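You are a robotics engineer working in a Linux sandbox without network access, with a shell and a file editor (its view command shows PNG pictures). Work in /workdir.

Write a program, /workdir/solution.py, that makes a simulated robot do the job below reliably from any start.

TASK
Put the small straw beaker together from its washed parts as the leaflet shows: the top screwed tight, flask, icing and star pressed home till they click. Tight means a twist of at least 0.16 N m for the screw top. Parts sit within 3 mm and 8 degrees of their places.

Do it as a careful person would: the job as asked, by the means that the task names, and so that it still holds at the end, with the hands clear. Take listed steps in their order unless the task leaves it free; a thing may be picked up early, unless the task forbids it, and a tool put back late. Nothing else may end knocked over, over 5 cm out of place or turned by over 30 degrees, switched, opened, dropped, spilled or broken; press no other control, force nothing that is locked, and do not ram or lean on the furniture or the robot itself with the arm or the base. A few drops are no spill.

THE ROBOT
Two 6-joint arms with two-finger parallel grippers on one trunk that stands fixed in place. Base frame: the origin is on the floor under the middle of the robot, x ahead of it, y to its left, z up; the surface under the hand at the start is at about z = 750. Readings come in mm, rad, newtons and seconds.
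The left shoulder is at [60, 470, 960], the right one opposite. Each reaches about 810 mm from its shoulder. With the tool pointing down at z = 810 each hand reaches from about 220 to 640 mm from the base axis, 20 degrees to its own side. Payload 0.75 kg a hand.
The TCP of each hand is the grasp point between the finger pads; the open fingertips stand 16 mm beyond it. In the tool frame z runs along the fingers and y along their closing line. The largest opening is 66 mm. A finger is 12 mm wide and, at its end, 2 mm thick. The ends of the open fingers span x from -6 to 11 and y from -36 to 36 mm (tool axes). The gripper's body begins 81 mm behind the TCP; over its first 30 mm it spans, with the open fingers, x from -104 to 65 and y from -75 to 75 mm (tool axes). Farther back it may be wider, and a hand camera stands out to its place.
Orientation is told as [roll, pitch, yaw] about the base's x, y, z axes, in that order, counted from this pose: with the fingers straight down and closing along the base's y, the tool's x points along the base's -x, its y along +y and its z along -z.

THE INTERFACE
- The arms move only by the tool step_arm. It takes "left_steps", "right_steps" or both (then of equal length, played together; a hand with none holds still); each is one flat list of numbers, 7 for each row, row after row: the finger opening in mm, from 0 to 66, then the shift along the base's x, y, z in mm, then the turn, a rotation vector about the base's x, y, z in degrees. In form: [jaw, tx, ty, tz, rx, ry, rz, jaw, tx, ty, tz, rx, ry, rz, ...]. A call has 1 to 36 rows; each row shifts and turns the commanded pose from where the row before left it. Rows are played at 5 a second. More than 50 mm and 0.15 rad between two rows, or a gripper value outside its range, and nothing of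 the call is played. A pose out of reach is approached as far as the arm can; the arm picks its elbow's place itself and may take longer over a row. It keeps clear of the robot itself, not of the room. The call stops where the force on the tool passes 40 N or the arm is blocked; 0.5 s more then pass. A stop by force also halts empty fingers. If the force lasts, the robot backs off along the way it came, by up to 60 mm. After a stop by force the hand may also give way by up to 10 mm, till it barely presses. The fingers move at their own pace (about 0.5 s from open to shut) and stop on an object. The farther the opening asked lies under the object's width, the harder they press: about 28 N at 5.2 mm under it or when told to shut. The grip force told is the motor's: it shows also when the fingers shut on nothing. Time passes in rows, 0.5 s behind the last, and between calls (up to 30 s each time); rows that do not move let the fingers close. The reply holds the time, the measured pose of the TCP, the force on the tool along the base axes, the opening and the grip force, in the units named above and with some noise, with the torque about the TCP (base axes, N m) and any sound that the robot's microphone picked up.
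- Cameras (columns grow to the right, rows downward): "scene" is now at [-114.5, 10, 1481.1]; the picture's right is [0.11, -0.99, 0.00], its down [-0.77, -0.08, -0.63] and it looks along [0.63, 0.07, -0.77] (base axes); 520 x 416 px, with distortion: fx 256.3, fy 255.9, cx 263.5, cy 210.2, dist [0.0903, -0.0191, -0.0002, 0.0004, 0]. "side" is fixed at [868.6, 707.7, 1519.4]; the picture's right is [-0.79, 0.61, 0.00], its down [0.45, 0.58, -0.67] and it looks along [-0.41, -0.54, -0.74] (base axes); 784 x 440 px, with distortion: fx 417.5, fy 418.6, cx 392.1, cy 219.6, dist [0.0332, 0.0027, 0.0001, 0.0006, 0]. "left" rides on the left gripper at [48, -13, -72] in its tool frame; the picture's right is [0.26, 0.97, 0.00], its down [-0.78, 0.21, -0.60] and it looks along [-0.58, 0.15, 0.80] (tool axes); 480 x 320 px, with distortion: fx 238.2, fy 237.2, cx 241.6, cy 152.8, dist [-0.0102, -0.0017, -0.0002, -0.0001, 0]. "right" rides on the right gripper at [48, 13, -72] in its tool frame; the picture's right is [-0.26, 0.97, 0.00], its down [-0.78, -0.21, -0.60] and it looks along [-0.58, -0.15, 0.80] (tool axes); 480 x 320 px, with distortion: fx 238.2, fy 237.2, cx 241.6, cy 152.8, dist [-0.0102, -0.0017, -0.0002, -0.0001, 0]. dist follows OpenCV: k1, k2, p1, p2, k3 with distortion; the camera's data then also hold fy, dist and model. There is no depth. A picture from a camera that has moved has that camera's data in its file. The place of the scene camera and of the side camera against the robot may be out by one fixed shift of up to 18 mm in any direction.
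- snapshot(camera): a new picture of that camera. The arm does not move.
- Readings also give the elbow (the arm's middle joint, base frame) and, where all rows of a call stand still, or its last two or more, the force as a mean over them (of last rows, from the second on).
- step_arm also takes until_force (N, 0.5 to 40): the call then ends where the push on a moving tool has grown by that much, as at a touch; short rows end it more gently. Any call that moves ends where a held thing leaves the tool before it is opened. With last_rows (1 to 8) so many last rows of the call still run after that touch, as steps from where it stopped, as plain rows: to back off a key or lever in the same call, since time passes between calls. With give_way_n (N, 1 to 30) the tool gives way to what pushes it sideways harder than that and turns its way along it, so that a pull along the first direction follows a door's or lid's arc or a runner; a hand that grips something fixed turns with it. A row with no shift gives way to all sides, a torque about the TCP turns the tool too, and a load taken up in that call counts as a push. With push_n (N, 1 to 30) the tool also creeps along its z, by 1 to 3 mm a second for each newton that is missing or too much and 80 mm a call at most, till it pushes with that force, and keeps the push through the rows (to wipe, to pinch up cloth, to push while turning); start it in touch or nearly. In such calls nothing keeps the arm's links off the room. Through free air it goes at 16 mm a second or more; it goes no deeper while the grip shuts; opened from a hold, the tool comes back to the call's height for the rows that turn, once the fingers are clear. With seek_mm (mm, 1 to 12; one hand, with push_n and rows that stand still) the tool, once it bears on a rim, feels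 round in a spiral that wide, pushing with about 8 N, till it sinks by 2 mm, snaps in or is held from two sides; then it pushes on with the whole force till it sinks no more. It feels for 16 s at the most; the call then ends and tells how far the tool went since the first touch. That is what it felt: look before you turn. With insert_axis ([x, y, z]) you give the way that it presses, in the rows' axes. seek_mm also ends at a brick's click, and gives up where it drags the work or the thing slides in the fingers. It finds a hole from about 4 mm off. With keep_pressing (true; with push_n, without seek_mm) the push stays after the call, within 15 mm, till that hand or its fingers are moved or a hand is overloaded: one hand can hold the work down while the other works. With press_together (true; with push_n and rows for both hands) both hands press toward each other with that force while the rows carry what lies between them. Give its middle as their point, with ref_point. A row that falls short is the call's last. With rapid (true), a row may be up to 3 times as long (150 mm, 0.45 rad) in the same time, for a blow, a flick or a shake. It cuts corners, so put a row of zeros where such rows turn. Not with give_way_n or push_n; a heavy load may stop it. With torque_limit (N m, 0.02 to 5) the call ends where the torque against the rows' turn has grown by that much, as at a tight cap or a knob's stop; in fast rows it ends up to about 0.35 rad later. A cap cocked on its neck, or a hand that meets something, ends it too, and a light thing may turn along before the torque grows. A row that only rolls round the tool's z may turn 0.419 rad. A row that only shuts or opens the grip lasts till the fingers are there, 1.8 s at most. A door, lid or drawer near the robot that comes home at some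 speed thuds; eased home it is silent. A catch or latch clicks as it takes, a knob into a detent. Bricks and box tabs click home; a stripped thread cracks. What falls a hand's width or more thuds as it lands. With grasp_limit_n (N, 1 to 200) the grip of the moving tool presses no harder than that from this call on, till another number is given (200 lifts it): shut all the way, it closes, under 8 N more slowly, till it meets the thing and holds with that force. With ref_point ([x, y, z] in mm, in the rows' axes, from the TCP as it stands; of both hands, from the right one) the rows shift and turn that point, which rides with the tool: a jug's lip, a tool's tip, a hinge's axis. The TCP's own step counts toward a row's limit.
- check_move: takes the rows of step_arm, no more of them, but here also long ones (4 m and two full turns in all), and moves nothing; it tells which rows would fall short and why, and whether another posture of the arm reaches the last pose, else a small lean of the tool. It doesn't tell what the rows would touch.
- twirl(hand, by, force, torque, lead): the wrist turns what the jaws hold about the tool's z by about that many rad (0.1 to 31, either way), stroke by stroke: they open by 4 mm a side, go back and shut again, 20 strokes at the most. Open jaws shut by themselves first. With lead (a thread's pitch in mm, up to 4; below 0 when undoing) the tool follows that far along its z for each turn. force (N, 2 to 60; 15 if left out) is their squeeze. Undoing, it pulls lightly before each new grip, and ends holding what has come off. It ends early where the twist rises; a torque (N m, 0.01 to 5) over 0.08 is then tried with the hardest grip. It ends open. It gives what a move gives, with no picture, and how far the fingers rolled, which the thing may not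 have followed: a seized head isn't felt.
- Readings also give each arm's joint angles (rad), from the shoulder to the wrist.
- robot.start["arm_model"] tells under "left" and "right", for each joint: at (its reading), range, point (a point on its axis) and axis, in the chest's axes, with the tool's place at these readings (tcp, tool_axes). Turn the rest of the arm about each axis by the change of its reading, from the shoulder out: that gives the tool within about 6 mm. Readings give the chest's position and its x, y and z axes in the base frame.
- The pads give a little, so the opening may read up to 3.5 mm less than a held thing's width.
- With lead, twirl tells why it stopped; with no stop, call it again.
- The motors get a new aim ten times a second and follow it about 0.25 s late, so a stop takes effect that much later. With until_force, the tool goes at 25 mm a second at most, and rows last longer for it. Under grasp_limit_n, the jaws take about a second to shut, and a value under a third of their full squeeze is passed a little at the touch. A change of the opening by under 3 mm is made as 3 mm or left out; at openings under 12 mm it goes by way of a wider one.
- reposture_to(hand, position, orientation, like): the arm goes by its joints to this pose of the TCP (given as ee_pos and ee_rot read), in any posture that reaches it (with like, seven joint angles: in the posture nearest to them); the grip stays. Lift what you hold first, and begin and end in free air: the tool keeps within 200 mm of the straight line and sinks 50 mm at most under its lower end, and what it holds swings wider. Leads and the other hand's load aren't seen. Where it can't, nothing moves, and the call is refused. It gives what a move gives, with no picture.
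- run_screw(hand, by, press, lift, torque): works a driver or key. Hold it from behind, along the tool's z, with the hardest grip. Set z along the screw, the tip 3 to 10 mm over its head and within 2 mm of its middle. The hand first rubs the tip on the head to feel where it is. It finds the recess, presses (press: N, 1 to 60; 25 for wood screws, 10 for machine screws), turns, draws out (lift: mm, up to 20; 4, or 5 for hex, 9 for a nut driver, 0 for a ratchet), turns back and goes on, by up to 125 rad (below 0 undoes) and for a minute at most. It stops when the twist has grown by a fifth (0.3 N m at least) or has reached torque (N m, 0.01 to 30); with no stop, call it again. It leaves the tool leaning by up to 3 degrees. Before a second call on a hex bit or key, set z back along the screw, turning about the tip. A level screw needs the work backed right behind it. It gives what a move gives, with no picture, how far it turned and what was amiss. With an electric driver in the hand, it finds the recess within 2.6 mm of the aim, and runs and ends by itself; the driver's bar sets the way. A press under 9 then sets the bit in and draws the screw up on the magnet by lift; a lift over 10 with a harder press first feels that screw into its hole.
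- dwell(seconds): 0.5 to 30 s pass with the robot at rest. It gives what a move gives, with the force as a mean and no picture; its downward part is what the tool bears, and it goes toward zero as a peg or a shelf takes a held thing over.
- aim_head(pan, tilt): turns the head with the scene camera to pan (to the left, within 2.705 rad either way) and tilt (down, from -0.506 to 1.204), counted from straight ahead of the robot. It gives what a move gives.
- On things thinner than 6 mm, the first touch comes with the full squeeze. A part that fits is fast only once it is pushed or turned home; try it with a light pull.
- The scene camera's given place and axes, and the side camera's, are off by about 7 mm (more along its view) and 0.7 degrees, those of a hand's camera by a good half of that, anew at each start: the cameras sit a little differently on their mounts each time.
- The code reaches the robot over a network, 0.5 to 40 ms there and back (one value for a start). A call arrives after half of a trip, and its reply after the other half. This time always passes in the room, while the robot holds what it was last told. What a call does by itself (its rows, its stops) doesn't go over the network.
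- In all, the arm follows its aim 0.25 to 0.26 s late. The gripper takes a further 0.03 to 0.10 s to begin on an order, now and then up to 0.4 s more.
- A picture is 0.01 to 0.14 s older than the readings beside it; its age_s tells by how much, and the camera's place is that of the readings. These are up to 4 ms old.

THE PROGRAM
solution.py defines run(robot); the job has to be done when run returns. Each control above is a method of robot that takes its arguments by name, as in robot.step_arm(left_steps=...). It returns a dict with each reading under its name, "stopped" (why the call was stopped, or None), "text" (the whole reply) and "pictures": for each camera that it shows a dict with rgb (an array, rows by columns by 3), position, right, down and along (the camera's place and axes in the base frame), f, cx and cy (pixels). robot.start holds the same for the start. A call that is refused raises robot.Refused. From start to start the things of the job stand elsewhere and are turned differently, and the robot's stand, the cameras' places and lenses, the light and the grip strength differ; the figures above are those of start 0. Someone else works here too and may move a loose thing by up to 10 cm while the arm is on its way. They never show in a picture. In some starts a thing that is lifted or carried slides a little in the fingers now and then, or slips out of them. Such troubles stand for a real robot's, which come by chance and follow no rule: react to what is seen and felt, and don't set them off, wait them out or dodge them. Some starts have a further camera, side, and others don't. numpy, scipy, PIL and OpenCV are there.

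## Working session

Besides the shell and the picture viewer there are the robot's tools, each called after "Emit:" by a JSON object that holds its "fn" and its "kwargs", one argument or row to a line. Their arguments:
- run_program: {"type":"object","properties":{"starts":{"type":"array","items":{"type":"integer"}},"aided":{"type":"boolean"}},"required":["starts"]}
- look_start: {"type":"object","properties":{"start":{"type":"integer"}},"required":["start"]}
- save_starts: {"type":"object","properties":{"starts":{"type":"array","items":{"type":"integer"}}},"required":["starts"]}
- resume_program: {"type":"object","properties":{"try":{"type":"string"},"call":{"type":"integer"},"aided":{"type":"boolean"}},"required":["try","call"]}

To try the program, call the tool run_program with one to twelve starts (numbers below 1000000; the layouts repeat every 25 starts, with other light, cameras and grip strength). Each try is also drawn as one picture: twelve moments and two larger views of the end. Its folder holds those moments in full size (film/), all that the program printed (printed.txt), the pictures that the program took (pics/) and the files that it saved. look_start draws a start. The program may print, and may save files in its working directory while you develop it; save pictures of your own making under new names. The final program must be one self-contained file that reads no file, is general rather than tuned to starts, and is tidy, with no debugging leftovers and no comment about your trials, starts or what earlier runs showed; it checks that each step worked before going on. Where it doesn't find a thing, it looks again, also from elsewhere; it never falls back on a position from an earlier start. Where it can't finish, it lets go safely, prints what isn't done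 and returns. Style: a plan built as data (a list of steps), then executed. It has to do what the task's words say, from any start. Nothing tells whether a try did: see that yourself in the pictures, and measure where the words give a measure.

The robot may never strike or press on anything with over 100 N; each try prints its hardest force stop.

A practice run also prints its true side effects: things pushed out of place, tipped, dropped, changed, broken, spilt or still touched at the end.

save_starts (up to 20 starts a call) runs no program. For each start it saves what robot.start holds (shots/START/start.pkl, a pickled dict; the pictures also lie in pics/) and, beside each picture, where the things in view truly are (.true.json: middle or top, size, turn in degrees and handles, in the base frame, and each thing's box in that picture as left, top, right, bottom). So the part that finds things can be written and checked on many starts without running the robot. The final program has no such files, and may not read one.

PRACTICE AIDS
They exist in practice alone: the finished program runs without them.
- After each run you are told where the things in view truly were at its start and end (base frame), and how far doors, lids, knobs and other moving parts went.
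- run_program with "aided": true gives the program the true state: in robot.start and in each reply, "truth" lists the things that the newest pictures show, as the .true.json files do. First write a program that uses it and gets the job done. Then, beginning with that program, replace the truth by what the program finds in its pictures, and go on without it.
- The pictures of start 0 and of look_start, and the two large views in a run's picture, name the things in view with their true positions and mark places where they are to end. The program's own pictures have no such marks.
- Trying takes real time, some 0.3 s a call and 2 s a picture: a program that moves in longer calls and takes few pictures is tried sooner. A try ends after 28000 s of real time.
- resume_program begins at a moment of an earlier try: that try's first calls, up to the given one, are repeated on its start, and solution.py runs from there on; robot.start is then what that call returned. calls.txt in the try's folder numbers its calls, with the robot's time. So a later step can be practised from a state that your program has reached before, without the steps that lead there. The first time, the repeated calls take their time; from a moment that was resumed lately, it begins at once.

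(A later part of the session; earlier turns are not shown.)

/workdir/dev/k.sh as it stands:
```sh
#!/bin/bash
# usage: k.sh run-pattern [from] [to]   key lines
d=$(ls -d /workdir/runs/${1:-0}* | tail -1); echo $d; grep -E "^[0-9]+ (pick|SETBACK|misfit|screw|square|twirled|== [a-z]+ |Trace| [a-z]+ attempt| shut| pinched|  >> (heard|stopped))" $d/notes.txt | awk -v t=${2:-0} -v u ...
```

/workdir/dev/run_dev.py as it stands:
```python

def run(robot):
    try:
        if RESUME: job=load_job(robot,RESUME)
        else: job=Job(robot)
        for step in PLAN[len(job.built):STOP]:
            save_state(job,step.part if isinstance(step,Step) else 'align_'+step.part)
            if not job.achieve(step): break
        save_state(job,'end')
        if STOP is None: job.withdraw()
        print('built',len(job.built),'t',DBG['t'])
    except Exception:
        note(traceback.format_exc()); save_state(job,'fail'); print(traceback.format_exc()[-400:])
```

```bash
cd /workdir; dev/k.sh 059_start237 | cut -c1-1200 | tail -12; dev/k.sh 059_start241 | cut -c1-500 | tail -12; dev/k.sh 059_start233 | cut -c1-700 | grep -i icing
```

```text
590 SETBACK seal: the seal is not home | square 40.6 | square 40.6 | misfit seal [0.7 0.5 4.2 0. ] support 0.87
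640 == top call 511 real 1174 | 640 pick top left cost 1.4 lean 20 open 66.0 | shut 53.8 | top attempt 0: 16.2 of 17.2 left; [-0.9 1.5 0. ] | top attempt 1: 16.8 of 17.2 left; [-1.3 1.6 0. ] | top attempt 2: 9.6 of 17.2 left; [0.3 0.1 0. ] | hop attempt 0: 0.0 | misfit top [6.1 0.3 0.7 0. ] support 0.88 | 756 screw right holder cost 5.9 z [-0.12 -0.93 -0.34] open 66.0 | shut 49.9 | twirled False friction 0.02 w 53.4 miss -1.9 [ 0.9 -1.2 0. ] F [0.5 0.8 1.6] twists 20 3 4 5 1 3 2 4 5 5 3 3 8 | twirled False friction 0.02 w 53.0 miss -2.5 [0.8 0.1 0. ] F [0.9 0.9 4.8] twists 20 4 5 3 2 6 1 7 3 2 6 1 5 5 | twirled True friction 0.05 w 53.0 miss -3.4 [1.6 1.6 0. ] F [-0.8 -0.2 3.4] twists 20 4 -2 2 2 2 0 0 0 6 4 -1  | twirled True friction 0.05 w 53.4 miss -0.3 [ 0.6 -0.7 0. ] F [1.4 1.1 9. ] twists 20 12 73 | misfit top [-0.4 0.2 0.3 0. ] support 0.83
1036 == straw call 941 real 2585 | 1036 pick straw right cost 0.7 lean 10 open 31 | shut 5.5 | straw attempt 0: 102.4 of 106.5 left; [ 0.6 -0.2 0. ] | hop attempt 0: 1.5 | misfit straw [0.1 0.1 0.4 0. ] support 0.85
1125 == loop call 1029 real 2707 | 1125 pick loop right cost 1.1 lean 0 open 44 | shut 28.1 | loop attempt 0: 7.3 of 11.6 left; [-0.2 -0.1 0. ] | hop attempt 0: 0.0 | misfit loop [4.8 1.5 8.8 1.7] support 0.84 | misfit loop [3.7 2. 9.5 3.2] closer look 0.71 | misfit loop [6.6 1.3 9.8 1.4] support 0.76 | misfit loop [3.5 1.9 9.7 5.4] closer look 0.71
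1242 SETBACK loop: the loop is not home | misfit loop [7.3 1.2 9.9 2.1] support 0.75 | misfit loop [ 3.8 1.6 10.1 5.1] closer look 0.68
1286 SETBACK loop: the loop is not home | misfit loop [ 7.9 1. 10.4 2. ] support 0.77 | misfit loop [ 3.8 1.4 10.4 6.2] closer look 0.66
1348 SETBACK loop: the loop is not home | 1370 pick loop right cost 0.8 lean 10 open 54 | shut 28.5 | loop attempt 0: 7.8 of 11.6 left; [0.1 0.2 0. ] | hop attempt 0: 0.0 | misfit loop [-4.8 2.2 5.2 1.6] support 0.51 | misfit loop [ 7.5 2. 16.3 0.2] closer look 0.82
1451 SETBACK loop: the loop is not home | 1460 pick loop right cost 0.9 lean 10 open 54 | shut 28.1 | loop attempt 0: 7.9 of 11.6 left; [0.3 0.2 0. ] | hop attempt 0: 0.0 | misfit loop [-4.3 1.5 2.4 1.3] support 0.54 | misfit loop [ 4.7 2. 11.9 1.9] closer look 0.69 | misfit loop [ 9.2 1.9 13.4 0.9] support 0.73 | misfit loop [ 5.6 1.9 12.7 1.1] closer look 0.80
1591 SETBACK loop: the loop is not home | misfit loop [10.3 1.7 16.3 0.6] support 0.70 | misfit loop [ 7. 1.7 15.3 1.3] closer look 0.79
1636 SETBACK loop: the loop is not home | 1646 pick loop right cost 0.9 lean 10 open 54 | shut 28.1 | loop attempt 0: 7.9 of 11.6 left; [-0.9 0.1 0. ] | hop attempt 0: 1.0 | misfit loop [-0.3 0.8 0.6 0.8] support 0.25 | misfit loop [11.2 5.3 24.2 8.8] closer look 0.53
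1736 SETBACK loop: the loop is not home
1736 == end call 1479 real 3662
652 == top call 508 real 1343 | 652 pick top left cost 1.4 lean 20 open 66.0 | shut 54.0 | top attempt 0: 13.8 of 17.2 left; [ 0.6 -0. 0. ] | hop attempt 0: 1.0 | misfit top [5.7 0.7 0.4 0. ] support 0.93 | 723 screw right holder cost 6.0 z [-0.16 -0.93 -0.34] open 66.0 | shut 50.4 | twirled False friction 0.04 w 52.9 miss -1.9 [ 2.3 -2.5 0. ] F [0.8 3.3 5.1] twists 20 0 4 4 4 5 1 1 4 5 9 1 1 | twirled False friction 0.04 w 53.1 miss -2.9 [ 3. -2.8 0. ] F [-0.3 2.3 -0.6] twists 20 4 1 1 4 4 6 6 
992 == straw call 884 real 3173 | 992 pick straw right cost 0.7 lean 10 open 31 | shut 5.8 | straw attempt 0: 102.3 of 106.5 left; [-0.2 -0.8 0. ] | hop attempt 0: 1.4 | misfit straw [0.4 1.8 0.7 0. ] support 0.82
1083 == loop call 968 real 3312 | 1083 pick loop right cost 0.8 lean 0 open 54 | shut 29.3 | loop attempt 0: 7.2 of 11.6 left; [0.2 0.4 0. ] | hop attempt 0: 0.0 | misfit loop [0.3 0.5 0.8 0.4] support 0.87
1147 == icing call 1023 real 3383
1147 SETBACK icing: no hand can take the icing to its place
1189 SETBACK icing: no hand can take the icing to its place
1226 SETBACK icing: no hand can take the icing to its place
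1262 SETBACK icing: no hand can take the icing to its place
1299 SETBACK icing: no hand can take the icing to its place
1336 SETBACK icing: no hand can take the icing to its place
1373 SETBACK icing: no hand can take the icing to its place
1373 == end call 1059 real 4616
1115 == icing call 1004 real 2839
1115 SETBACK icing: no hand can take the icing to its place | 1155 pick icing left cost 6.0 lean 20 open 66.0 | shut 50.8 | icing attempt 0: 21.7 of 25.0 left; [1.2 0.4 0. ] | hop attempt 0: 2.4 | >> heard: snap | misfit icing [0.2 0.7 0.4 0. ] support 0.84
```

```bash
cd /workdir; grep -h "twirled" runs/059*/notes.txt | sed -E 's/ w [0-9.]+//; s/F \[.*\] twists/tw/; s/tw (.{0,24}).*(.{36})$/tw \1 ... \2/' | cut -c1-170; awk '$1>=1125 && $1<=1290' runs/059_start237/notes.txt | grep "loop at\|pick\|shut\|press\|heard" | cut -c1-200; ls runs/059_start237 | grep loop | head -30;  awk '$1>=1147 && $1<=1230' runs/059_start241/notes.txt | cut -c1-200 | head -20
```

```text
718 twirled False friction 0.03 miss -2.6 [ 2.1 -1.6  0. ] tw 20 4 2 5 5 4 4 2 4 5 8 2 ...  7 1 7 5 5 6 2 5 3 3 8 7 4 2 1 1 4 5
800 twirled False friction 0.05 miss -5.0 [ 3.2 -2.6  0. ] tw 20 2 2 0 4 2 2 2 3 3 -1  ... -1 3 0 0 2 8 4 6 0 7 6 4 2 3 2 3 2 6
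858 twirled True friction 0.03 miss -0.9 [1.  1.1 0. ] tw 20 0 2 1 7 5 6 6 3 7 4 3 ...  9 8 4 7 5 4 5 5 4 23 20 25 27 28 29
884 twirled True friction 0.04 miss -0.0 [ 0.3 -0.2  0. ] tw 20 32
703 twirled False friction 0.03 miss -1.5 [-1.5  0.8  0. ] tw 20 4 4 6 5 3 5 2 6 5 6 9 ...  1 8 4 6 3 5 5 3 4 5 2 2 4 4 3 3 6 6
785 twirled False friction 0.03 miss -3.1 [-2.5  0.8  0. ] tw 20 6 3 3 2 0 -1 2 6 1 5  ...  6 1 3 2 3 5 3 3 5 7 1 6 6 5 3 3 4 5
849 twirled True friction 0.02 miss -3.7 [-0.4  1.3  0. ] tw 20 5 4 7 8 4 6 2 5 3 5 7 ...  7 4 4 8 5 2 4 6 2 3 6 3 14 22 28 36
878 twirled True friction 0.04 miss -0.8 [-0.9  1.6  0. ] tw 20 36
730 twirled False friction 0.04 miss -3.0 [ 1.1 -0.2  0. ] tw 20 3 1 1 1 3 4 -1 5 4 7  ...  4 5 -0 4 4 2 5 4 -1 2 3 4 5 5 3 3 5
816 twirled False friction 0.01 miss -2.9 [ 0.9 -0.9  0. ] tw 20 6 7 6 4 6 4 3 8 7 8 7 ...  3 8 5 5 4 5 5 11 5 8 8 9 6 9 11 5 8
885 twirled True friction 0.02 miss -1.7 [ 2.2 -1.3  0. ] tw 20 7 10 11 6 3 4 5 4 3 6 ... 6 6 5 1 6 7 3 3 3 2 8 8 6 9 15 25 34
912 twirled True friction 0.03 miss -0.5 [ 1.6 -0.5  0. ] tw 20 35
751 twirled False friction 0.03 miss -3.0 [ 2.8 -3.3  0. ] tw 20 5 6 6 7 6 8 4 8 6 5 6 ... 5 8 3 4 6 6 3 1 -2 2 5 4 2 6 8 3 3 9
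837 twirled False friction 0.01 miss -2.8 [ 4.2 -3.8  0. ] tw 20 8 5 8 8 8 5 6 8 10 8  ... 6 8 8 6 8 6 8 6 10 6 5 6 8 8 6 4 6 6
898 twirled True friction 0.04 miss -1.0 [1.2 1.9 0. ] tw 20 2 2 2 8 4 6 4 6 1 4 2 ... 4 3 4 4 6 1 6 6 10 12 2 4 2 24 28 30
924 twirled True friction 0.03 miss -0.7 [ 0.1 -1.3  0. ] tw 20 30
893 twirled False friction 0.04 miss -4.0 [ 0.2 -0.4  0. ] tw 20 3 3 3 5 5 7 3 4 2 5 4 ... 4 6 5 5 0 -2 -1 1 2 4 -2 3 3 4 4 0 3
974 twirled False friction 0.03 miss -4.8 [ 2.  -0.3  0. ] tw 20 6 2 8 4 6 2 2 5 3 8 2 ...  5 3 1 3 4 4 5 4 4 4 2 3 5 3 7 1 5 4
1043 twirled True friction 0.02 miss -1.0 [2.1 1.8 0. ] tw 20 1 2 5 3 4 5 5 2 5 6 5 ... 6 1 5 7 6 5 2 4 12 19 20 21 27 21 33
1078 twirled True friction 0.04 miss -0.7 [-0.5  0.   0. ] tw 20 36
756 twirled False friction 0.03 miss -5.0 [ 0.2 -0.6  0. ] tw 20 5 2 7 6 2 6 4 7 4 5 4 ...  2 3 3 3 5 4 3 7 5 4 3 4 3 3 8 1 2 6
832 twirled False friction 0.04 miss -3.8 [ 0.1 -1.1  0. ] tw 20 4 3 5 3 1 4 2 3 2 3 2 ...  5 0 2 4 3 1 5 5 8 0 4 2 1 1 2 1 1 7
895 twirled True friction 0.07 miss -3.7 [-1.6 -2.1  0. ] tw 20 0 -1 0 2 2 3 -2 -3 3  ...  3 2 6 3 1 8 7 7 5 15 18 21 26 25 28
924 twirled True friction 0.03 miss -1.5 [-0.1 -0.1  0. ] tw 20 29
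861 twirled False friction 0.02 miss -1.9 [ 0.9 -1.2  0. ] tw 20 3 4 5 1 3 2 4 5 5 3 3 ...  4 7 4 5 6 4 8 1 5 3 5 3 1 5 7 4 1 5
940 twirled False friction 0.02 miss -2.5 [0.8 0.1 0. ] tw 20 4 5 3 2 6 1 7 3 2 6 1 ... 7 3 4 -3 3 4 3 1 5 6 5 8 7 5 3 6 4 5
994 twirled True friction 0.05 miss -3.4 [1.6 1.6 0. ] tw 20 4 -2 2 2 2 0 0 0 6 4  ... 1 -1 4 1 4 4 10 4 6 7 8 8 7 0 4 4 32
1019 twirled True friction 0.05 miss -0.3 [ 0.6 -0.7  0. ] tw 20 12 73
917 twirled False friction 0.05 miss -3.0 [-0.8  1.2  0. ] tw 20 4 6 5 3 0 2 1 3 4 3 4 ...  0 4 6 0 3 8 3 6 1 4 2 4 4 6 -1 -1 1
1002 twirled False friction 0.05 miss -2.9 [-1.2  0.3  0. ] tw 20 7 4 2 0 1 4 6 0 5 3 0 ...  0 0 -1 4 4 3 3 4 2 4 2 2 5 -3 2 4 1
1068 twirled True friction 0.04 miss -3.2 [0.  0.2 0. ] tw 20 6 3 4 3 4 6 4 4 4 3 4 ...  4 3 3 8 8 6 8 6 6 18 22 26 26 23 29
1097 twirled True friction 0.02 miss -0.9 [-1.  -0.2  0. ] tw 20 29
721 twirled False friction 0.03 miss -4.0 [-4.8 -2.6  0. ] tw 20 4 4 4 8 10 1 8 6 5 4  ...  3 3 3 -0 6 6 5 3 5 2 6 -0 9 2 2 2 2
806 twirled False friction 0.03 miss -5.4 [-0.4  0.1  0. ] tw 20 2 5 2 5 -0 5 5 4 4 8  ...  2 2 2 6 6 4 2 2 5 4 6 4 6 2 4 4 4 4
855 twirled True friction 0.04 miss -1.1 [ 0.4 -0.6  0. ] tw 20 3 1 6 5 4 1 6 1 4 4 3 ...  4 -1 6 1 3 4 2 5 5 1 -2 2 0 4 15 34
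883 twirled True friction 0.03 miss -3.0 [ 0.1 -0.5  0. ] tw 20 47
819 twirled False friction 0.04 miss -1.9 [ 2.3 -2.5  0. ] tw 20 0 4 4 4 5 1 1 4 5 9 1 ...  7 5 4 2 5 0 4 5 -1 1 3 7 0 0 2 1 -1
899 twirled False friction 0.04 miss -2.9 [ 3.  -2.8  0. ] tw 20 4 1 1 4 4 6 6 4 6 1 - ... 0 -2 4 1 2 3 4 4 8 6 3 6 4 4 6 4 4 4
949 twirled True friction 0.02 miss -2.8 [ 4.1 -0.   0. ] tw 20 5 5 4 6 5 0 7 7 3 4 8 ... 5 5 3 4 6 1 7 7 4 5 6 5 5 8 4 3 4 29
976 twirled True friction 0.02 miss 0.4 [ 1.6 -1.6  0. ] tw 20 27 29
810 twirled False friction 0.05 miss -2.1 [0.6 0.5 0. ] tw 20 4 1 4 3 5 5 0 0 3 3 1 ...  -1 3 -2 1 4 2 4 4 6 -2 3 -1 4 2 3 4
890 twirled False friction 0.04 miss -2.4 [ 0.9 -1.   0. ] tw 20 5 6 4 -1 5 6 2 2 5 5  ...  2 4 2 0 2 2 4 8 6 5 2 4 6 4 2 6 2 4
948 twirled True friction 0.04 miss -2.0 [ 3.1 -1.6  0. ] tw 20 6 2 7 5 3 4 2 7 5 3 7 ... 6 1 -1 1 22 26 28 28 28 6 6 4 2 4 51
976 twirled True friction 0.05 miss -0.4 [ 2. -2.  0.] tw 20 43
831 twirled False friction 0.04 miss -3.3 [-1.3  1.7  0. ] tw 20 1 5 1 3 5 2 5 3 4 6 2 ...  4 2 4 2 1 3 1 3 2 -0 3 4 6 5 3 -2 1
912 twirled False friction 0.04 miss -3.6 [-0.5  0.7  0. ] tw 20 1 4 4 3 4 8 4 1 2 2 2 ...  1 -0 4 6 4 2 3 6 -0 8 3 2 4 4 2 1 4
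976 twirled True friction 0.03 miss -2.1 [1.3 2.1 0. ] tw 20 6 2 4 1 4 4 3 2 2 8 1 ... 2 3 3 5 6 6 4 4 5 5 1 4 2 5 6 2 5 64
1005 twirled True friction 0.04 miss -0.7 [-1.   2.4  0. ] tw 20 48
1125 pick loop right cost 1.1 direct True lean 0 open 44 tool z [ 0.01  0.01 -1.  ] q [ 39.  26. 111.  -3.  42. -67.]
1130   m117 0.77 loop at [ 384.4 -282.5  772. ] tilt 0.4 d [ 0.3 -0.1 -0.2] [-0.9  0.2  0.5] sq 0.00 true-est [1.3 0.8 0.1] tilt 0
1141  shut 28.1 force 10.2 at (np.float64(0.16151711024620902), array([ 0.0105346 , -0.22627324,  0.00053929]))
1145   m118 0.70 loop at [ 382.3 -282.9  827.3] tilt 10.3 d [-0.1 -0.   0.6] [ 1.7 -0.6 -0.2] sq 0.06 true-est [ 3.8  1.9 -7.2] tilt 0
1168   m121 0.62 loop at [300.2 -62.  956.7] tilt 3.0 d [-0.5 -0.6  2.8] [-1.2 -2.8 -0.7] sq 0.02 true-est [ 2.9  0.1 -5. ] tilt 10
1179  loop attempt 0: 7.3 of 11.6 left; [-0.2 -0.1  0. ]
1190   m123 0.84 loop at [301.4 -60.8 905.9] tilt 8.8 d [1.3 1.1 2. ] [1.4 8.9 1.7] sq -0.00 true-est [ 1.6  0.5 -1.4] tilt 9
1202   m125 0.59 loop at [300.9 -61.4 901.5] tilt 4.9 d [ 1.7  1.1 -1.5] [-0.1  4.8  3.2] sq -0.00 true-est [2.1 0.4 1.5] tilt 9
1202   m125 0.57 loop at [301.4 -60.9 905.2] tilt 3.8 d [ 2.4 -2.  -5.2] [ 1.3  3.5 -5.1] sq -0.00 true-est [ 1.7  3.5 -2.8] tilt 9
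1202   m125 0.21 loop at [298.9 -62.  908.4] tilt 3.5 d [-0.4  0.3 -7. ] [ 0.5 -3.5  2.7] sq -0.00 true-est [ 4.3  1.3 -9. ] tilt 9
1202   m125 0.32 loop at [300.6 -60.6 902.1] tilt 18.3 d [ 1.4 -1.2  0.6] [-1.7  1.3 -3.9] sq -0.00 true-est [3.  2.8 6.4] tilt 9
1202   m125 0.71 loop at [301.2 -61.  904.7] tilt 9.3 d [ 2.3  1.7 -1. ] [ 1.3 -7.8  3.2] sq -0.00 true-est [ 1.8 -0.   0.1] tilt 9
1216   m127 0.78 loop at [300.3 -60.7 909. ] tilt 9.8 d [-0.5 -0.6  3.4] [-0.2  0.4 -1.6] sq -0.00 true-est [ 2.7  0.3 -4.1] tilt 9
1227    press 3 left 1.5 off [-0.2 -0.4  0. ] force [ 1.   1.9 11.6]
1233   m129 0.76 loop at [300.4 -60.4 908.7] tilt 9.8 d [-0.3  0.1 -0.2] [ 0.6 -0.1  0.3] sq 0.00 true-est [ 2.6 -0.1 -3.8] tilt 9
1242   m131 0.55 loop at [301.2 -61.  901. ] tilt 4.5 d [ 1.9  1.  -1.9] [0.7 4.5 2.6] sq 0.00 true-est [ 1.8 -0.5  1.8] tilt 9
1242   m131 0.27 loop at [302.7 -61.4 904.8] tilt 1.9 d [ 3.6 -0.8 -5.1] [-0.5  1.8 -1. ] sq -0.00 true-est [ 0.2  1.4 -3.1] tilt 9
1242   m131 0.20 loop at [298.4 -62.1 908.6] tilt 2.6 d [-1.2  0.4 -7.4] [-0.2 -2.6  3.5] sq 0.00 true-est [ 4.8  0.2 -8.7] tilt 9
1242   m131 0.33 loop at [300.7 -60.5 902.2] tilt 19.0 d [ 1.2 -1.4  0.4] [-1.9  1.9 -4.1] sq -0.00 true-est [2.9 2.  6.6] tilt 9
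1242   m131 0.71 loop at [301.3 -61.2 904.5] tilt 9.5 d [ 2.2  1.4 -1.4] [ 1.5 -7.5  3.4] sq 0.00 true-est [ 1.7 -0.6  0.4] tilt 9
1257   m133 0.78 loop at [300.5 -60.7 909.1] tilt 9.9 d [-0.4 -1.1  3.5] [-0.7  0.4 -3.1] sq -0.00 true-est [ 2.5  0.1 -4.1] tilt 9
1267    press 3 left 1.1 off [-0.1 -0.1  0. ] force [ 0.6  2.1 10.5]
1268    press 6 left 1.1 off [-0.1  0.   0. ] force [-0.3 -0.5 10.2]
1269    press 9 left 1.1 off [0.2 0.2 0. ] force [ 0.6  1.7 13.7]
1270    press 12 left 1.1 off [0.2 0.1 0. ] force [-0.5 -0.9 14.4]
1270    press 15 left 1.1 off [0.2 0.2 0. ] force [ 0.6  1.7 16.1]
1277   m135 0.75 loop at [300.6 -60.3 909.2] tilt 9.9 d [-0.4  0.4  0.5] [-0.4 -0.1  0.6] sq 0.00 true-est [ 2.4 -0.5 -4.2] tilt 9
1286   m137 0.49 loop at [300.2 -59.  899.3] tilt 3.2 d [ 1.1  1.9 -2.9] [-1.4  2.9 -0.3] sq 0.00 true-est [ 2.7 -1.5  2.8] tilt 9
1286   m137 0.27 loop at [303.2 -60.8 905.5] tilt 0.9 d [ 3.8  1.6 -3.9] [0.2 0.9 3.4] sq -0.00 true-est [-0.2 -1.2 -4.2] tilt 9
1286   m137 0.17 loop at [300.1 -61.1 907.8] tilt 2.0 d [ 0.7  0.5 -8.3] [-0.4 -2.   1.6] sq -0.00 true-est [ 3.  -0.1 -7.8] tilt 9
1286   m137 0.35 loop at [301.  -60.8 902.2] tilt 18.7 d [ 1.5 -0.8  0.6] [-2.9  1.4 -1.9] sq 0.00 true-est [2.6 1.2 6.4] tilt 9
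1286   m137 0.68 loop at [301.  -61.  904.9] tilt 10.0 d [ 1.9  1.5 -1.2] [-1.2 -7.2  3.5] sq -0.00 true-est [ 2.  -1.   0.2] tilt 9
1286   m137 0.32 loop at [300.4 -64.7 910. ] tilt 14.7 d [ 1.3 -1.5 -6.1] [-1.9 -2.6  5.8] sq -0.00 true-est [ 3.   1.9 -3. ] tilt 9
1286   m137 0.10 loop at [299.1 -62.1 897.2] tilt 15.9 d [-0.1 -1.2 -4.2] [ 0.   1.1 -0. ] sq -0.00 true-est [ 5.4  1.6 -2.8] tilt 9
1286   m137 0.10 loop at [302.3 -61.2 908.3] tilt 16.1 d [ 3.1  0.2 -1.1] [1.1 1.  1.6] sq -0.00 true-est [  2.3   0.2 -13.9] tilt 9
1286   m137 0.11 loop at [300.3 -61.1 910.5] tilt 18.6 d [ 0.7 -0.1 -5.8] [-0.  -1.6 -0. ] sq 0.00 true-est [  4.6   0.6 -17.2] tilt 9
1286   m137 0.21 loop at [301.4 -61.4 897.8] tilt 17.2 d [ 2.1  1.4 -3. ] [ 0.3 -0.6  4.4] sq 0.00 true-est [ 1.6 -0.4  2.9] tilt 9
1286   m137 0.25 loop at [301.3 -59.2 906.4] tilt 15.7 d [ 2.   0.3 -4.4] [-1.8  4.3 -3.4] sq -0.00 true-est [ 1.6  0.6 -3.6] tilt 9
1286   m137 0.16 loop at [301.9 -60.9 909.3] tilt 17.3 d [ 2.4  0.8 -6.9] [ 0.3 -1.9  1.7] sq -0.00 true-est [ 1.1  0.2 -9. ] tilt 9
1286   m137 0.38 loop at [300.2 -59.5 901.1] tilt 13.3 d [ 0.8  0.6 -1.5] [ 4.2  3.7 -2.3] sq 0.00 true-est [ 2.7 -0.7  1.5] tilt 9
1286   m137 0.14 loop at [302.1 -63.8 905.3] tilt 16.3 d [ 2.8 -2.3 -4.1] [0.7 0.9 1.2] sq 0.00 true-est [ 0.9  2.1 -3.9] tilt 9
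1286   m137 0.07 loop at [298.1 -61.4 911. ] tilt 17.4 d [-1.3 -0.2 -4.8] [-0.1 -3.1  0.6] sq -0.00 true-est [  5.1  -0.  -11.2] tilt 9
m117_0_loop.jpg
m118_0_loop.jpg
m121_0_loop.jpg
m121_1_loop.jpg
m121_2_loop.jpg
m123_0_loop.jpg
m123_1_loop.jpg
m125_0_loop.jpg
m125_1_loop.jpg
m127_0_loop.jpg
m127_1_loop.jpg
m129_0_loop.jpg
m129_1_loop.jpg
m131_0_loop.jpg
m131_1_loop.jpg
m133_0_loop.jpg
m133_1_loop.jpg
m135_0_loop.jpg
m135_1_loop.jpg
m137_0_loop.jpg
m137_1_loop.jpg
m139_0_loop.jpg
m139_1_loop.jpg
m141_0_loop.jpg
m141_1_loop.jpg
m143_0_loop.jpg
m143_1_loop.jpg
m144_0_loop.jpg
m145_0_loop.jpg
m148_0_loop.jpg
1147   m106 0.87 loop at [298.4 -63.9 902.4] tilt 0.7 d [0.4 0.1 1. ] [-0.2 -0.7  0.1] sq -0.00 true-est [ 0.6 -2.  -1.2] tilt 0
1147   m106 0.82 boot at [298.3 -64.5 751.6] tilt 0.1 d [0.1 0.1 1.6] [0.  0.1 0. ] sq -0.00 true-est [ 0.7 -2.5 -2.2] tilt 0
1147   m106 0.79 straw at [298.4 -64.9 807. ] tilt 0.1 d [-0.  -0.4 -0.1] [ 0.1 -0.   0.4] sq -0.00 true-est [ 0.6 -2.  -0.5] tilt 0
1147   parts flask 0.67 [-0.1  0.1 -0. ] band 0.74 [ 0.4 -0.   0. ] collar 0.56 [0.  0.6 0.2] sieve 0.00 [0. 0. 0.] seal 0.00 [0. 0. 0.] top 0.68 [-0.   0.1  0.2] straw 0.79 [-0.  -0.4 -0.1]
1147 misfit loop [0.3 0.5 0.8 0.4] support 0.87
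1147 == icing call 1023 cpu 278 real 3383
1147 SETBACK icing: no hand can take the icing to its place
1147 == setback1023 call 1023 cpu 431 real 3555
1189     guess icing share 0.78 support 0.37 at [362. 385. 759.] axis [-0.  0. -1.]
1189     guess icing share 0.75 support 0.78 at [364. 386. 759.] axis [ 0. -0.  1.]
1189 SETBACK icing: no hand can take the icing to its place
1189 == setback1029 call 1029 cpu 592 real 3747
1226     guess icing share 0.77 support 0.40 at [361. 385. 759.] axis [-0. -0. -1.]
1226     guess icing share 0.73 support 0.78 at [364. 386. 759.] axis [0. 0. 1.]
1226 SETBACK icing: no hand can take the icing to its place
1226 == setback1035 call 1035 cpu 741 real 3921
```

```bash
cd /workdir; ls; wc -l src/*.py; ls runs | tail -20; cat dev/build.py
```

```text
dev
pics
runs
shots
solution.py
src
start0
view
   191 src/a_geom.py
   170 src/b_parts.py
   335 src/c_vision.py
   239 src/d_find.py
   381 src/e_motion.py
   130 src/f_grasp.py
   964 src/g_job.py
  2410 total
054_start227
054_start228
054_start229
054_start230
054_start239
056_start229
057_start229
058_start229
059_start231
059_start232
059_start233
059_start234
059_start235
059_start236
059_start237
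059_start238
059_start240
059_start241
059_start242
059_start244
import sys,glob,re
src=''.join(open(f).read() for f in sorted(glob.glob('/workdir/src/*.py')))
if sys.argv[1:2]==['final']:
    src=''.join(l for l in src.splitlines(True) if '#dbg' not in l)
else:
    stop=sys.argv[1] if len(sys.argv)>1 else 'None'; res=repr('/workdir/runs/'+sys.argv[2]) if len(sys.argv)>2 and sys.argv[2]!='-' else 'None'
    src+=open('/workdir/dev/hooks.py').read()+f'STOP={stop}\nRESUME={res}\n'+open('/workdir/dev/run_dev.py').read()
    if len(sys.argv)>3: src+=open(sys.argv[3]).read()
open('/workdir/solution.py','w').write(src); compile(src,'s','exec'); print(len(src.splitlines()),'lines')
if len(sys.argv)>2 and sys.argv[2]!='-':
    import pickle; print('resume at call',pickle.load(open('/workdir/runs/'+sys.argv[2],'rb')).get('calls'))
```

```bash
cd /workdir; cat src/a_geom.py src/b_parts.py
```

```text
"""Puts the small straw beaker together from its washed parts, as the leaflet shows.

Both hand cameras survey the table. Fitting models of the parts to these pictures finds the parts
and calibrates the arms. Each part is then picked, measured in the hand, lined up over the beaker
by sight, set down by feel and checked. Lengths are in mm, angles in rad.
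"""
import contextlib
import itertools
from dataclasses import dataclass, replace

import cv2
import numpy as np
from scipy.spatial import cKDTree
from scipy.spatial.transform import Rotation

# ---------------------------------------------------------------- geometry and kinematics

TABLE = 750.0
X, Y, Z = np.eye(3)
DEG = np.pi / 180
HANDS = ("left", "right")
OTHER = {"left": "right", "right": "left"}
SIDE = {"left": 1, "right": -1}
SHOULDER = {hand: np.array([60.0, 470.0 * SIDE[hand], 960.0]) for hand in HANDS}
UPPER_ARM, FOREARM, HAND_LENGTH = np.array([59.55, 0.0, 300.0]), 300.0, 199.8
JOINT_LOW = np.array([-3.054, -1.815, 0.035, -3.054, -1.832, -3.054])
JOINT_HIGH = np.array([3.054, 1.221, 3.106, 3.054, 2.199, 3.054])
TOOL_DOWN = np.diag([-1.0, 1.0, -1.0])
OPEN = 66.0


def unit(v):
    return np.asarray(v, float) / np.linalg.norm(v)


def turn(rotvec):
    return cv2.Rodrigues(np.asarray(rotvec, float))[0]


def rotvec_of(rotation):
    return Rotation.from_matrix(rotation).as_rotvec()


def wrap(angle, period=2 * np.pi):
    return (angle + period / 2) % period - period / 2


def heading(v):
    return np.arctan2(v[1], v[0])


def angle_between(a, b):
    return np.arccos(np.clip(np.dot(unit(a), unit(b)), -1, 1))


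def swing(a, b):
    """The smallest rotation that takes direction a to direction b."""
    axis = np.cross(a, b)
    return turn(axis / (np.linalg.norm(axis) + 1e-12) * angle_between(a, b))


def frame(position=(0, 0, 0), rotation=np.eye(3)):
    pose = np.eye(4)
    pose[:3, :3], pose[:3, 3] = rotation, position
    return pose


def inverse(pose):
    return np.linalg.inv(pose)


def shifted(pose, shift):
    return frame(pose[:3, 3] + shift, pose[:3, :3])


def apply(pose, points):
    return np.asarray(points, float) @ pose[:3, :3].T + pose[:3, 3]


def blend(a, b, share):
    rotation = turn(share * rotvec_of(b[:3, :3] @ a[:3, :3].T)) @ a[:3, :3]
    return frame(a[:3, 3] + share * (b[:3, 3] - a[:3, 3]), rotation)


def tool_rotation(yaw, lean=0.0):
    """Fingers down and closing level, their tips leaning toward the heading yaw."""
    return turn(yaw * Z) @ turn(-lean * Y) @ TOOL_DOWN


def forward(hand, q):
    """The tool's pose, the elbow and the wrist at the joint angles q."""
    spin = -SIDE[hand] * Z
    rotation = turn(q[0] * spin) @ turn(q[1] * Y)
    elbow = SHOULDER[hand] + rotation @ UPPER_ARM
    rotation = rotation @ turn(q[2] * Y)
    wrist = elbow + FOREARM * rotation[:, 2]
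    rotation = rotation @ turn(q[3] * spin) @ turn(q[4] * Y) @ turn(q[5] * spin)
    return frame(wrist + HAND_LENGTH * rotation[:, 2], rotation), elbow, wrist


def joints_for(hand, pose):
    """Joint angles for a tool pose with the elbow up; None where the wrist is out of reach."""
    wrist = pose[:3, 3] - HAND_LENGTH * pose[:3, 2] - SHOULDER[hand]
    length, crook = np.linalg.norm(UPPER_ARM), np.arctan2(UPPER_ARM[0], UPPER_ARM[2])
    cosine = (wrist @ wrist - length ** 2 - FOREARM ** 2) / (2 * length * FOREARM)
    if abs(cosine) >= 1:
        return None
    bend, waist = np.arccos(cosine), heading(wrist)
    shoulder = (np.arctan2(np.hypot(*wrist[:2]), wrist[2]) - crook
                - np.arctan2(FOREARM * np.sin(bend), length + FOREARM * cosine))
    rest = (turn(waist * Z) @ turn((shoulder + bend + crook) * Y)).T @ pose[:3, :3]
    sign = -SIDE[hand]
    return np.array([sign * waist, shoulder, bend + crook, sign * heading(rest[:, 2]),
                     np.arccos(np.clip(rest[2, 2], -1, 1)), sign * np.arctan2(rest[2, 1], -rest[2, 0])])


# ---------------------------------------------------------------- meshes


def skin(rings, closed=False):
    """Triangles over a row of vertex rings; the ends are capped unless the row closes on itself."""
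    rings = np.asarray(rings, float)
    count, size = rings.shape[:2]
    vertices, faces = rings.reshape(-1, 3), []
    for i, j in itertools.product(range(count - 1 + closed), range(size)):
        a, b = i * size + j, i * size + (j + 1) % size
        c, d = (i + 1) % count * size + (j + 1) % size, (i + 1) % count * size + j
        faces += [(a, b, c), (a, c, d)]
    if not closed:
        last, centre = (count - 1) * size, len(vertices)
        vertices = np.vstack([vertices, rings[0].mean(0), rings[-1].mean(0)])
        for j in range(size):
            faces += [(centre, (j + 1) % size, j), (centre + 1, last + j, last + (j + 1) % size)]
    faces = np.array(faces)
    return vertices, faces if np.linalg.det(vertices[faces]).sum() > 0 else faces[:, ::-1]


def lathe(profile, hollow=True, at=(0, 0), sides=40):
    """A turned body from (radius, height) points; a hollow one's profile is its wall's section."""
    angles = np.arange(sides) * 2 * np.pi / sides
    return skin([np.c_[at[0] + r * np.cos(angles), at[1] + r * np.sin(angles), np.full(sides, z)]
                 for r, z in profile], hollow)


def ring(inner, outer, low, high, at=(0, 0)):
    return lathe([(inner, low), (outer, low), (outer, high), (inner, high)], at=at)


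def box(low, high):
    corners = [(low[0], low[1]), (high[0], low[1]), (high[0], high[1]), (low[0], high[1])]
    return skin([[(x, y, z) for x, y in corners] for z in (low[2], high[2])])


def tube(path, radius):
    """A round bar along (x, z) points."""
    path = np.array([(x, 0.0, z) for x, z in path])
    angles = np.arange(12)[:, None] * np.pi / 6
    return skin([point + radius * (np.cos(angles) * Y + np.sin(angles) * np.cross(unit(along), Y))
                 for point, along in zip(path, np.gradient(path, axis=0))])


class Mesh:
    """Closed pieces of triangles, with each edge's two faces."""

    def __init__(self, *pieces):
        starts = np.cumsum([0] + [len(vertices) for vertices, _ in pieces])
        self.vertices = np.vstack([vertices for vertices, _ in pieces])
        self.faces = np.vstack([faces + start for (_, faces), start in zip(pieces, starts)])
        corners = self.vertices[self.faces]
        normals = np.cross(corners[:, 1] - corners[:, 0], corners[:, 2] - corners[:, 0])
        self.areas = np.linalg.norm(normals, axis=1) / 2
        self.normals = normals / (2 * self.areas[:, None] + 1e-12)
        self.middles = corners.mean(1)
        pairs = np.sort(np.stack([self.faces, np.roll(self.faces, -1, 1)], 2).reshape(-1, 2), 1)
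        order = np.lexsort(pairs.T)
        self.edges, self.sides = pairs[order[::2]], order.reshape(-1, 2) // 3
        self.sharp = (self.normals[self.sides[:, 0]] * self.normals[self.sides[:, 1]]).sum(1) < 0.6
        self.centre = (self.vertices.min(0) + self.vertices.max(0)) / 2
        self.radius = np.linalg.norm(self.vertices - self.centre, axis=1).max()

    def facing(self, eye):
        return ((eye - self.middles) * self.normals).sum(1) > 0

    def cloud(self, spacing):
        """Points all over the surface, about that far apart."""
        random = np.random.default_rng(0)
        count = int(8 * self.areas.sum() / spacing ** 2)
        faces = random.choice(len(self.faces), count, p=self.areas / self.areas.sum())
        points = (random.dirichlet([1, 1, 1], count)[:, :, None] * self.vertices[self.faces[faces]]).sum(1)
        points = np.vstack([self.vertices, points])
        return points[np.unique(np.round(points / spacing), axis=0, return_index=True)[1]]


# ---------------------------------------------------------------- the things of the job


@dataclass
class Grip:
    """Where the fingers meet a part: at a height, aside along its x and across along its y, with their tips depth beyond.

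    They close across its axis, from any of the spins round it and leans from it (in degrees), unless canted about its y.
    closing moves the point along the closing line, to take a wall; corner moves it across the fingertip.
    """
    height: float
    width: float
    depth: float
    squeeze: float
    spins: tuple = tuple(range(0, 360, 10))
    aside: float = 0.0
    across: float = 0.0
    closing: float = 0.0
    leans: tuple = tuple(range(-170, 181, 10))
    corner: float = 0.0
    cant: float = 0.0
    cost: float = 0.0

    @property
    def pad(self):
        return np.array([FINGER_MIDDLE + self.corner, 0, FINGER_TIP - self.depth])


@dataclass
class Part:
    """A thing's shape about its own axis, z, and how it looks, lies and may be held.

    grips are good for fitting it, shifting ones only for moving it about on the table, ends for swinging it
    round its axis, and the crown for pressing it down.
    """
    name: str
    mesh: Mesh
    colour: complex = None
    stands_out: callable = None
    rests: tuple = (0,)
    grips: tuple = ()
    shifting: tuple = ()
    ends: tuple = ()
    crown: Grip = None
    symmetry: float = 0.0
    clear: bool = False
    soft: bool = False
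    rim: tuple = None
    trusted: callable = lambda points: np.ones(len(points), bool)

    def __post_init__(self):
        self.cloud = self.mesh.cloud(max(2.0, self.mesh.radius / 30))
        self.sparse = self.mesh.cloud(max(5.0, self.mesh.radius / 9))


def chroma(rgb):
    """Hue and saturation as one complex number."""
    red, green, blue = np.moveaxis(np.asarray(rgb, np.float32), -1, 0)
    light = (red + green + blue) / 3 + 15
    return (red - (green + blue) / 2) / light + 0.866j * (green - blue) / light


def brightness(rgb):
    return np.log(rgb.sum(-1) + 30)


def darkness(rgb):
    return -brightness(rgb)


def blueness(rgb):
    return 2.5 * (np.log(rgb[..., 2] + 15) - np.log(rgb[..., 0] + 15))


def finger_mesh(side):
    sections = [(17.8, -1.6, 8.4, 0, 1.5), (-32, -19.1, 18.2, 4.6, 23.3), (-44, -29, 29, 5, 28), (-58, -29, 29, 5, 28)]
    return Mesh(skin([[(back, side * inner, z), (front, side * inner, z), (front, side * outer, z),
                       (back, side * outer, z)] for z, back, front, inner, outer in sections]))


def collar_mesh():
    handle = np.array([(30, 1), (49.5, -0.3), (56.2, -6.5), (61.8, -26), (61.4, -32.2), (54.8, -46.8), (50.5, -56)])
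    return Mesh(ring(21.5, 28, 0, 4.8), tube(handle, 4.2), tube(handle * [-1, 1], 4.2))


def icing_mesh():
    angles = np.arange(40) * np.pi / 20
    profile = [(4, 0, 0), (24.4, 0, 0.6), (26.2, 1.9, 0.6), (26.2, 9, 0.6), (21.7, 14.8, 0.4), (10, 17, 0), (4, 17.5, 0)]
    return Mesh(skin([np.c_[(r + wave * np.cos(8 * angles))[:, None] * np.c_[np.cos(angles), np.sin(angles)],
                            np.full(40, z)] for r, z, wave in profile], closed=True))


def star_mesh():
    angles, radii = np.arange(10) * np.pi / 5, np.tile([20, 12.1], 5)
    faces = [np.c_[radii * np.sin(angles), np.full(10, y), 37.5 + radii * np.cos(angles)] for y in (-5.3, 5.3)]
    return Mesh(skin(faces), ring(4.2, 7.5, 0, 26.6))


def board_mesh():
    return Mesh(box((-130, -75, 0), (130, 75, 8)), ring(4.5, 8, 7, 55, (95, 45)),
                box((-101, -64, 7), (-89, -16, 22)), lathe([(15, 21), (15, 26.5)], False, (-95, -40)),
                box((-41, -46, 7), (36, -34, 22)), lathe([(8, 21), (8, 26.5)], False, (-25, -40)),
                lathe([(23, 7), (23, 76), (20, 76), (20, 82)], False, (-35, 35)),
                lathe([(3, 7), (3, 28)], False, (95, -40), 12))


def leaflet_mesh():
    return Mesh(skin([[(x, 0, 0), (x, 147, 265), (x, 149, 264), (x, 2, 0)] for x in (-210, 210)]))


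def crown(height, opening, spins=Grip.spins):
    """Fingertips that far apart, just over a face at that height that they can press on."""
    return Grip(height + 3, opening, 0, 0, spins, leans=(0, 10, 20, 30))


FINE = tuple(range(-175, 181, 5))
ALONG, ACROSS, NEARLY_ACROSS = (90, 270), (0, 180), (0, 15, 30, 150, 165, 180, 195, 210, 330, 345)
PARTS = {part.name: part for part in [
    Part("boot", Mesh(lathe([(28, 0), (32, 0), (36, 35.3), (28, 35.3)])), stands_out=brightness,
         grips=[Grip(28, 8, 6, 10, closing=31.5)], soft=True, rim=(32, 35.3)),
    Part("flask", Mesh(lathe([(25.8, 0), (25.8, 107.5), (20.3, 108.6), (20.3, 133), (17.5, 133), (17.5, 113)], False)),
         stands_out=blueness, rests=(90, 0), grips=[Grip(75, 52, 12, 40), Grip(92, 52, 12, 40, cost=1)],
         shifting=[Grip(height, 52, 12, 40, cost=1) for height in (20, 50)], crown=crown(133, 36.5), clear=True),
    Part("band", Mesh(ring(27, 30, 0, 31.6)), chroma((170, 150, 25)), rests=(0, 90),
         grips=[Grip(29, 3, 3, 20, closing=28.5)], crown=crown(31.6, 55)),
    Part("collar", collar_mesh(), chroma((215, 115, 160)), rests=(0, 68, 180), symmetry=np.pi,
         grips=[Grip(2.4, 56, 5, 15, NEARLY_ACROSS), Grip(2.4, 56, 5, 20, (45, 60, 120, 135, 225, 240, 300, 315), cost=1)],
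         shifting=[Grip(height, 8.4, depth, 25, spins, side * aside, cost=5 - depth / 2) for side in (-1, 1) for depth in (6, 3)
                   for height, aside, spins in ((-29, 61.6, range(0, 360, 20)), (0.2, 42, ACROSS))],
         ends=[Grip(height, 8.4, 10, 6, spins, side * aside, cost=cost) for side in (-1, 1)
               for height, aside, spins, cost in ((-6.5, 56.2, ACROSS, 0), (-29, 61.6, ACROSS, 0), (-29, 61.6, NEARLY_ACROSS, 2))],
         crown=crown(4.8, 47, NEARLY_ACROSS)),
    Part("sieve", Mesh(lathe([(14.6, 0), (16.1, 2.8), (16.1, 95.8), (20.4, 95.8), (20.4, 97.6), (16.3, 97.6),
                              (16.3, 101), (14.4, 101), (14.4, 80)], False)),
         chroma((190, 45, 40)), rests=(0, 87, 180), grips=[Grip(96.7, 41, 3, 12)], crown=crown(97.6, 35)),
    Part("seal", Mesh(ring(16.9, 20.4, 0, 4.8)), chroma((45, 100, 185)),
         grips=[Grip(8.2, 3.5, 0, 200, spins, closing=19.3, leans=(30,), corner=4.1, cost=cost)
                for spins, cost in (((-8, 0, 8, 172, 180, 188), 0), (Grip.spins, 6))]),
    Part("top", Mesh(lathe([(22, 0), (27.1, 0), (27.1, 27.4), (8.8, 27.4), (8.8, 39), (4, 39), (4, 24), (22, 24)])),
         chroma((135, 75, 42)), rests=(0, 90, 155), grips=[Grip(17, 54, 8, 20)]),
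    Part("straw", Mesh(lathe([(3.5, 0), (3.5, 106.5), (7.3, 106.5), (7.3, 109.7), (3.5, 109.7), (3.5, 139)],
                             False, sides=20)),
         chroma((180, 100, 22)), rests=(88,), grips=[Grip(126, 7, 5, 8), Grip(126, 7, 2, 8, cost=1), Grip(126, 7, 0, 8, cost=3)], crown=crown(109.7, 10),
         soft=True),
    Part("loop", Mesh(ring(10, 15, 0, 4.2), ring(11, 15, 0, 4.2, (48, 0)), box((12, -5, 0.01), (35.5, 5, 4.19))),
         chroma((135, 90, 190)), symmetry=2 * np.pi, crown=crown(4.2, 23, ACROSS), soft=True,
         grips=[Grip(2.1, 30, 4, 10, ACROSS, aside=48), Grip(2.6, 30, 1.4, 10, ACROSS, aside=48, cost=2)],
         ends=[Grip(2.1, 30, 8, 5, NEARLY_ACROSS, aside=48)]),
    Part("icing", icing_mesh(), chroma((110, 190, 175)), rests=(0, 180), symmetry=np.pi / 4,
         grips=[Grip(5.5, 52, 3.5, 40)], crown=crown(17.2, 16)),
    Part("star", star_mesh(), chroma((215, 115, 160)), rests=(93,), symmetry=np.pi,
         grips=[Grip(42, 40, depth, 40, ALONG, cost=(3 - depth) / 2) for depth in (3, 1.5, 0)], crown=crown(55.6, 19, ALONG),
         shifting=[Grip(height, width, depth, 20, ALONG, leans=FINE, cant=cant, cost=2.5 - depth / 2 + dearer)
                   for height, width, cants, dearer in ((38, 40, range(-40, 41, 10), 0), (38, 40, (-57, -50, 50, 57), 1),
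                                                        (11, 15, [0], 0), (29, 58, range(70, 111, 10), 1))
                   for cant in cants for depth in (2.5, 0)]),
    Part("board", board_mesh(), stands_out=brightness, symmetry=2 * np.pi, shifting=[Grip(62, 46, 12, 40, aside=-35, across=35)]),
    Part("leaflet", leaflet_mesh(), stands_out=brightness, symmetry=2 * np.pi),
]}
BOARD_HALF, BOARD_THICKNESS = np.array([130, 75]), 8
ON_BOARD = {"seal": frame((-95, -40, 22)), "loop": frame((-25, -40, 22)), "straw": frame((95, 45, 8))}

FINGER_TIP, FINGER_MIDDLE = 17.8, 3.4
HAND_BOXES = np.array([[(-37, -75, -125), (37, 75, -81)], [(30, -35, -115), (65, 35, -78)],
                       [(-105, -35, -190), (0, 35, -86)], [(-35, -40, -235), (35, 40, -111)]], float)
HAND_PIECES = {side: Part("finger", finger_mesh(side), stands_out=darkness, trusted=lambda points: points[:, 2] > -20)
               for side in (-1, 1)}
HAND_PIECES[0] = Part("gripper", Mesh(*(box(*corners) for corners in HAND_BOXES)))
```

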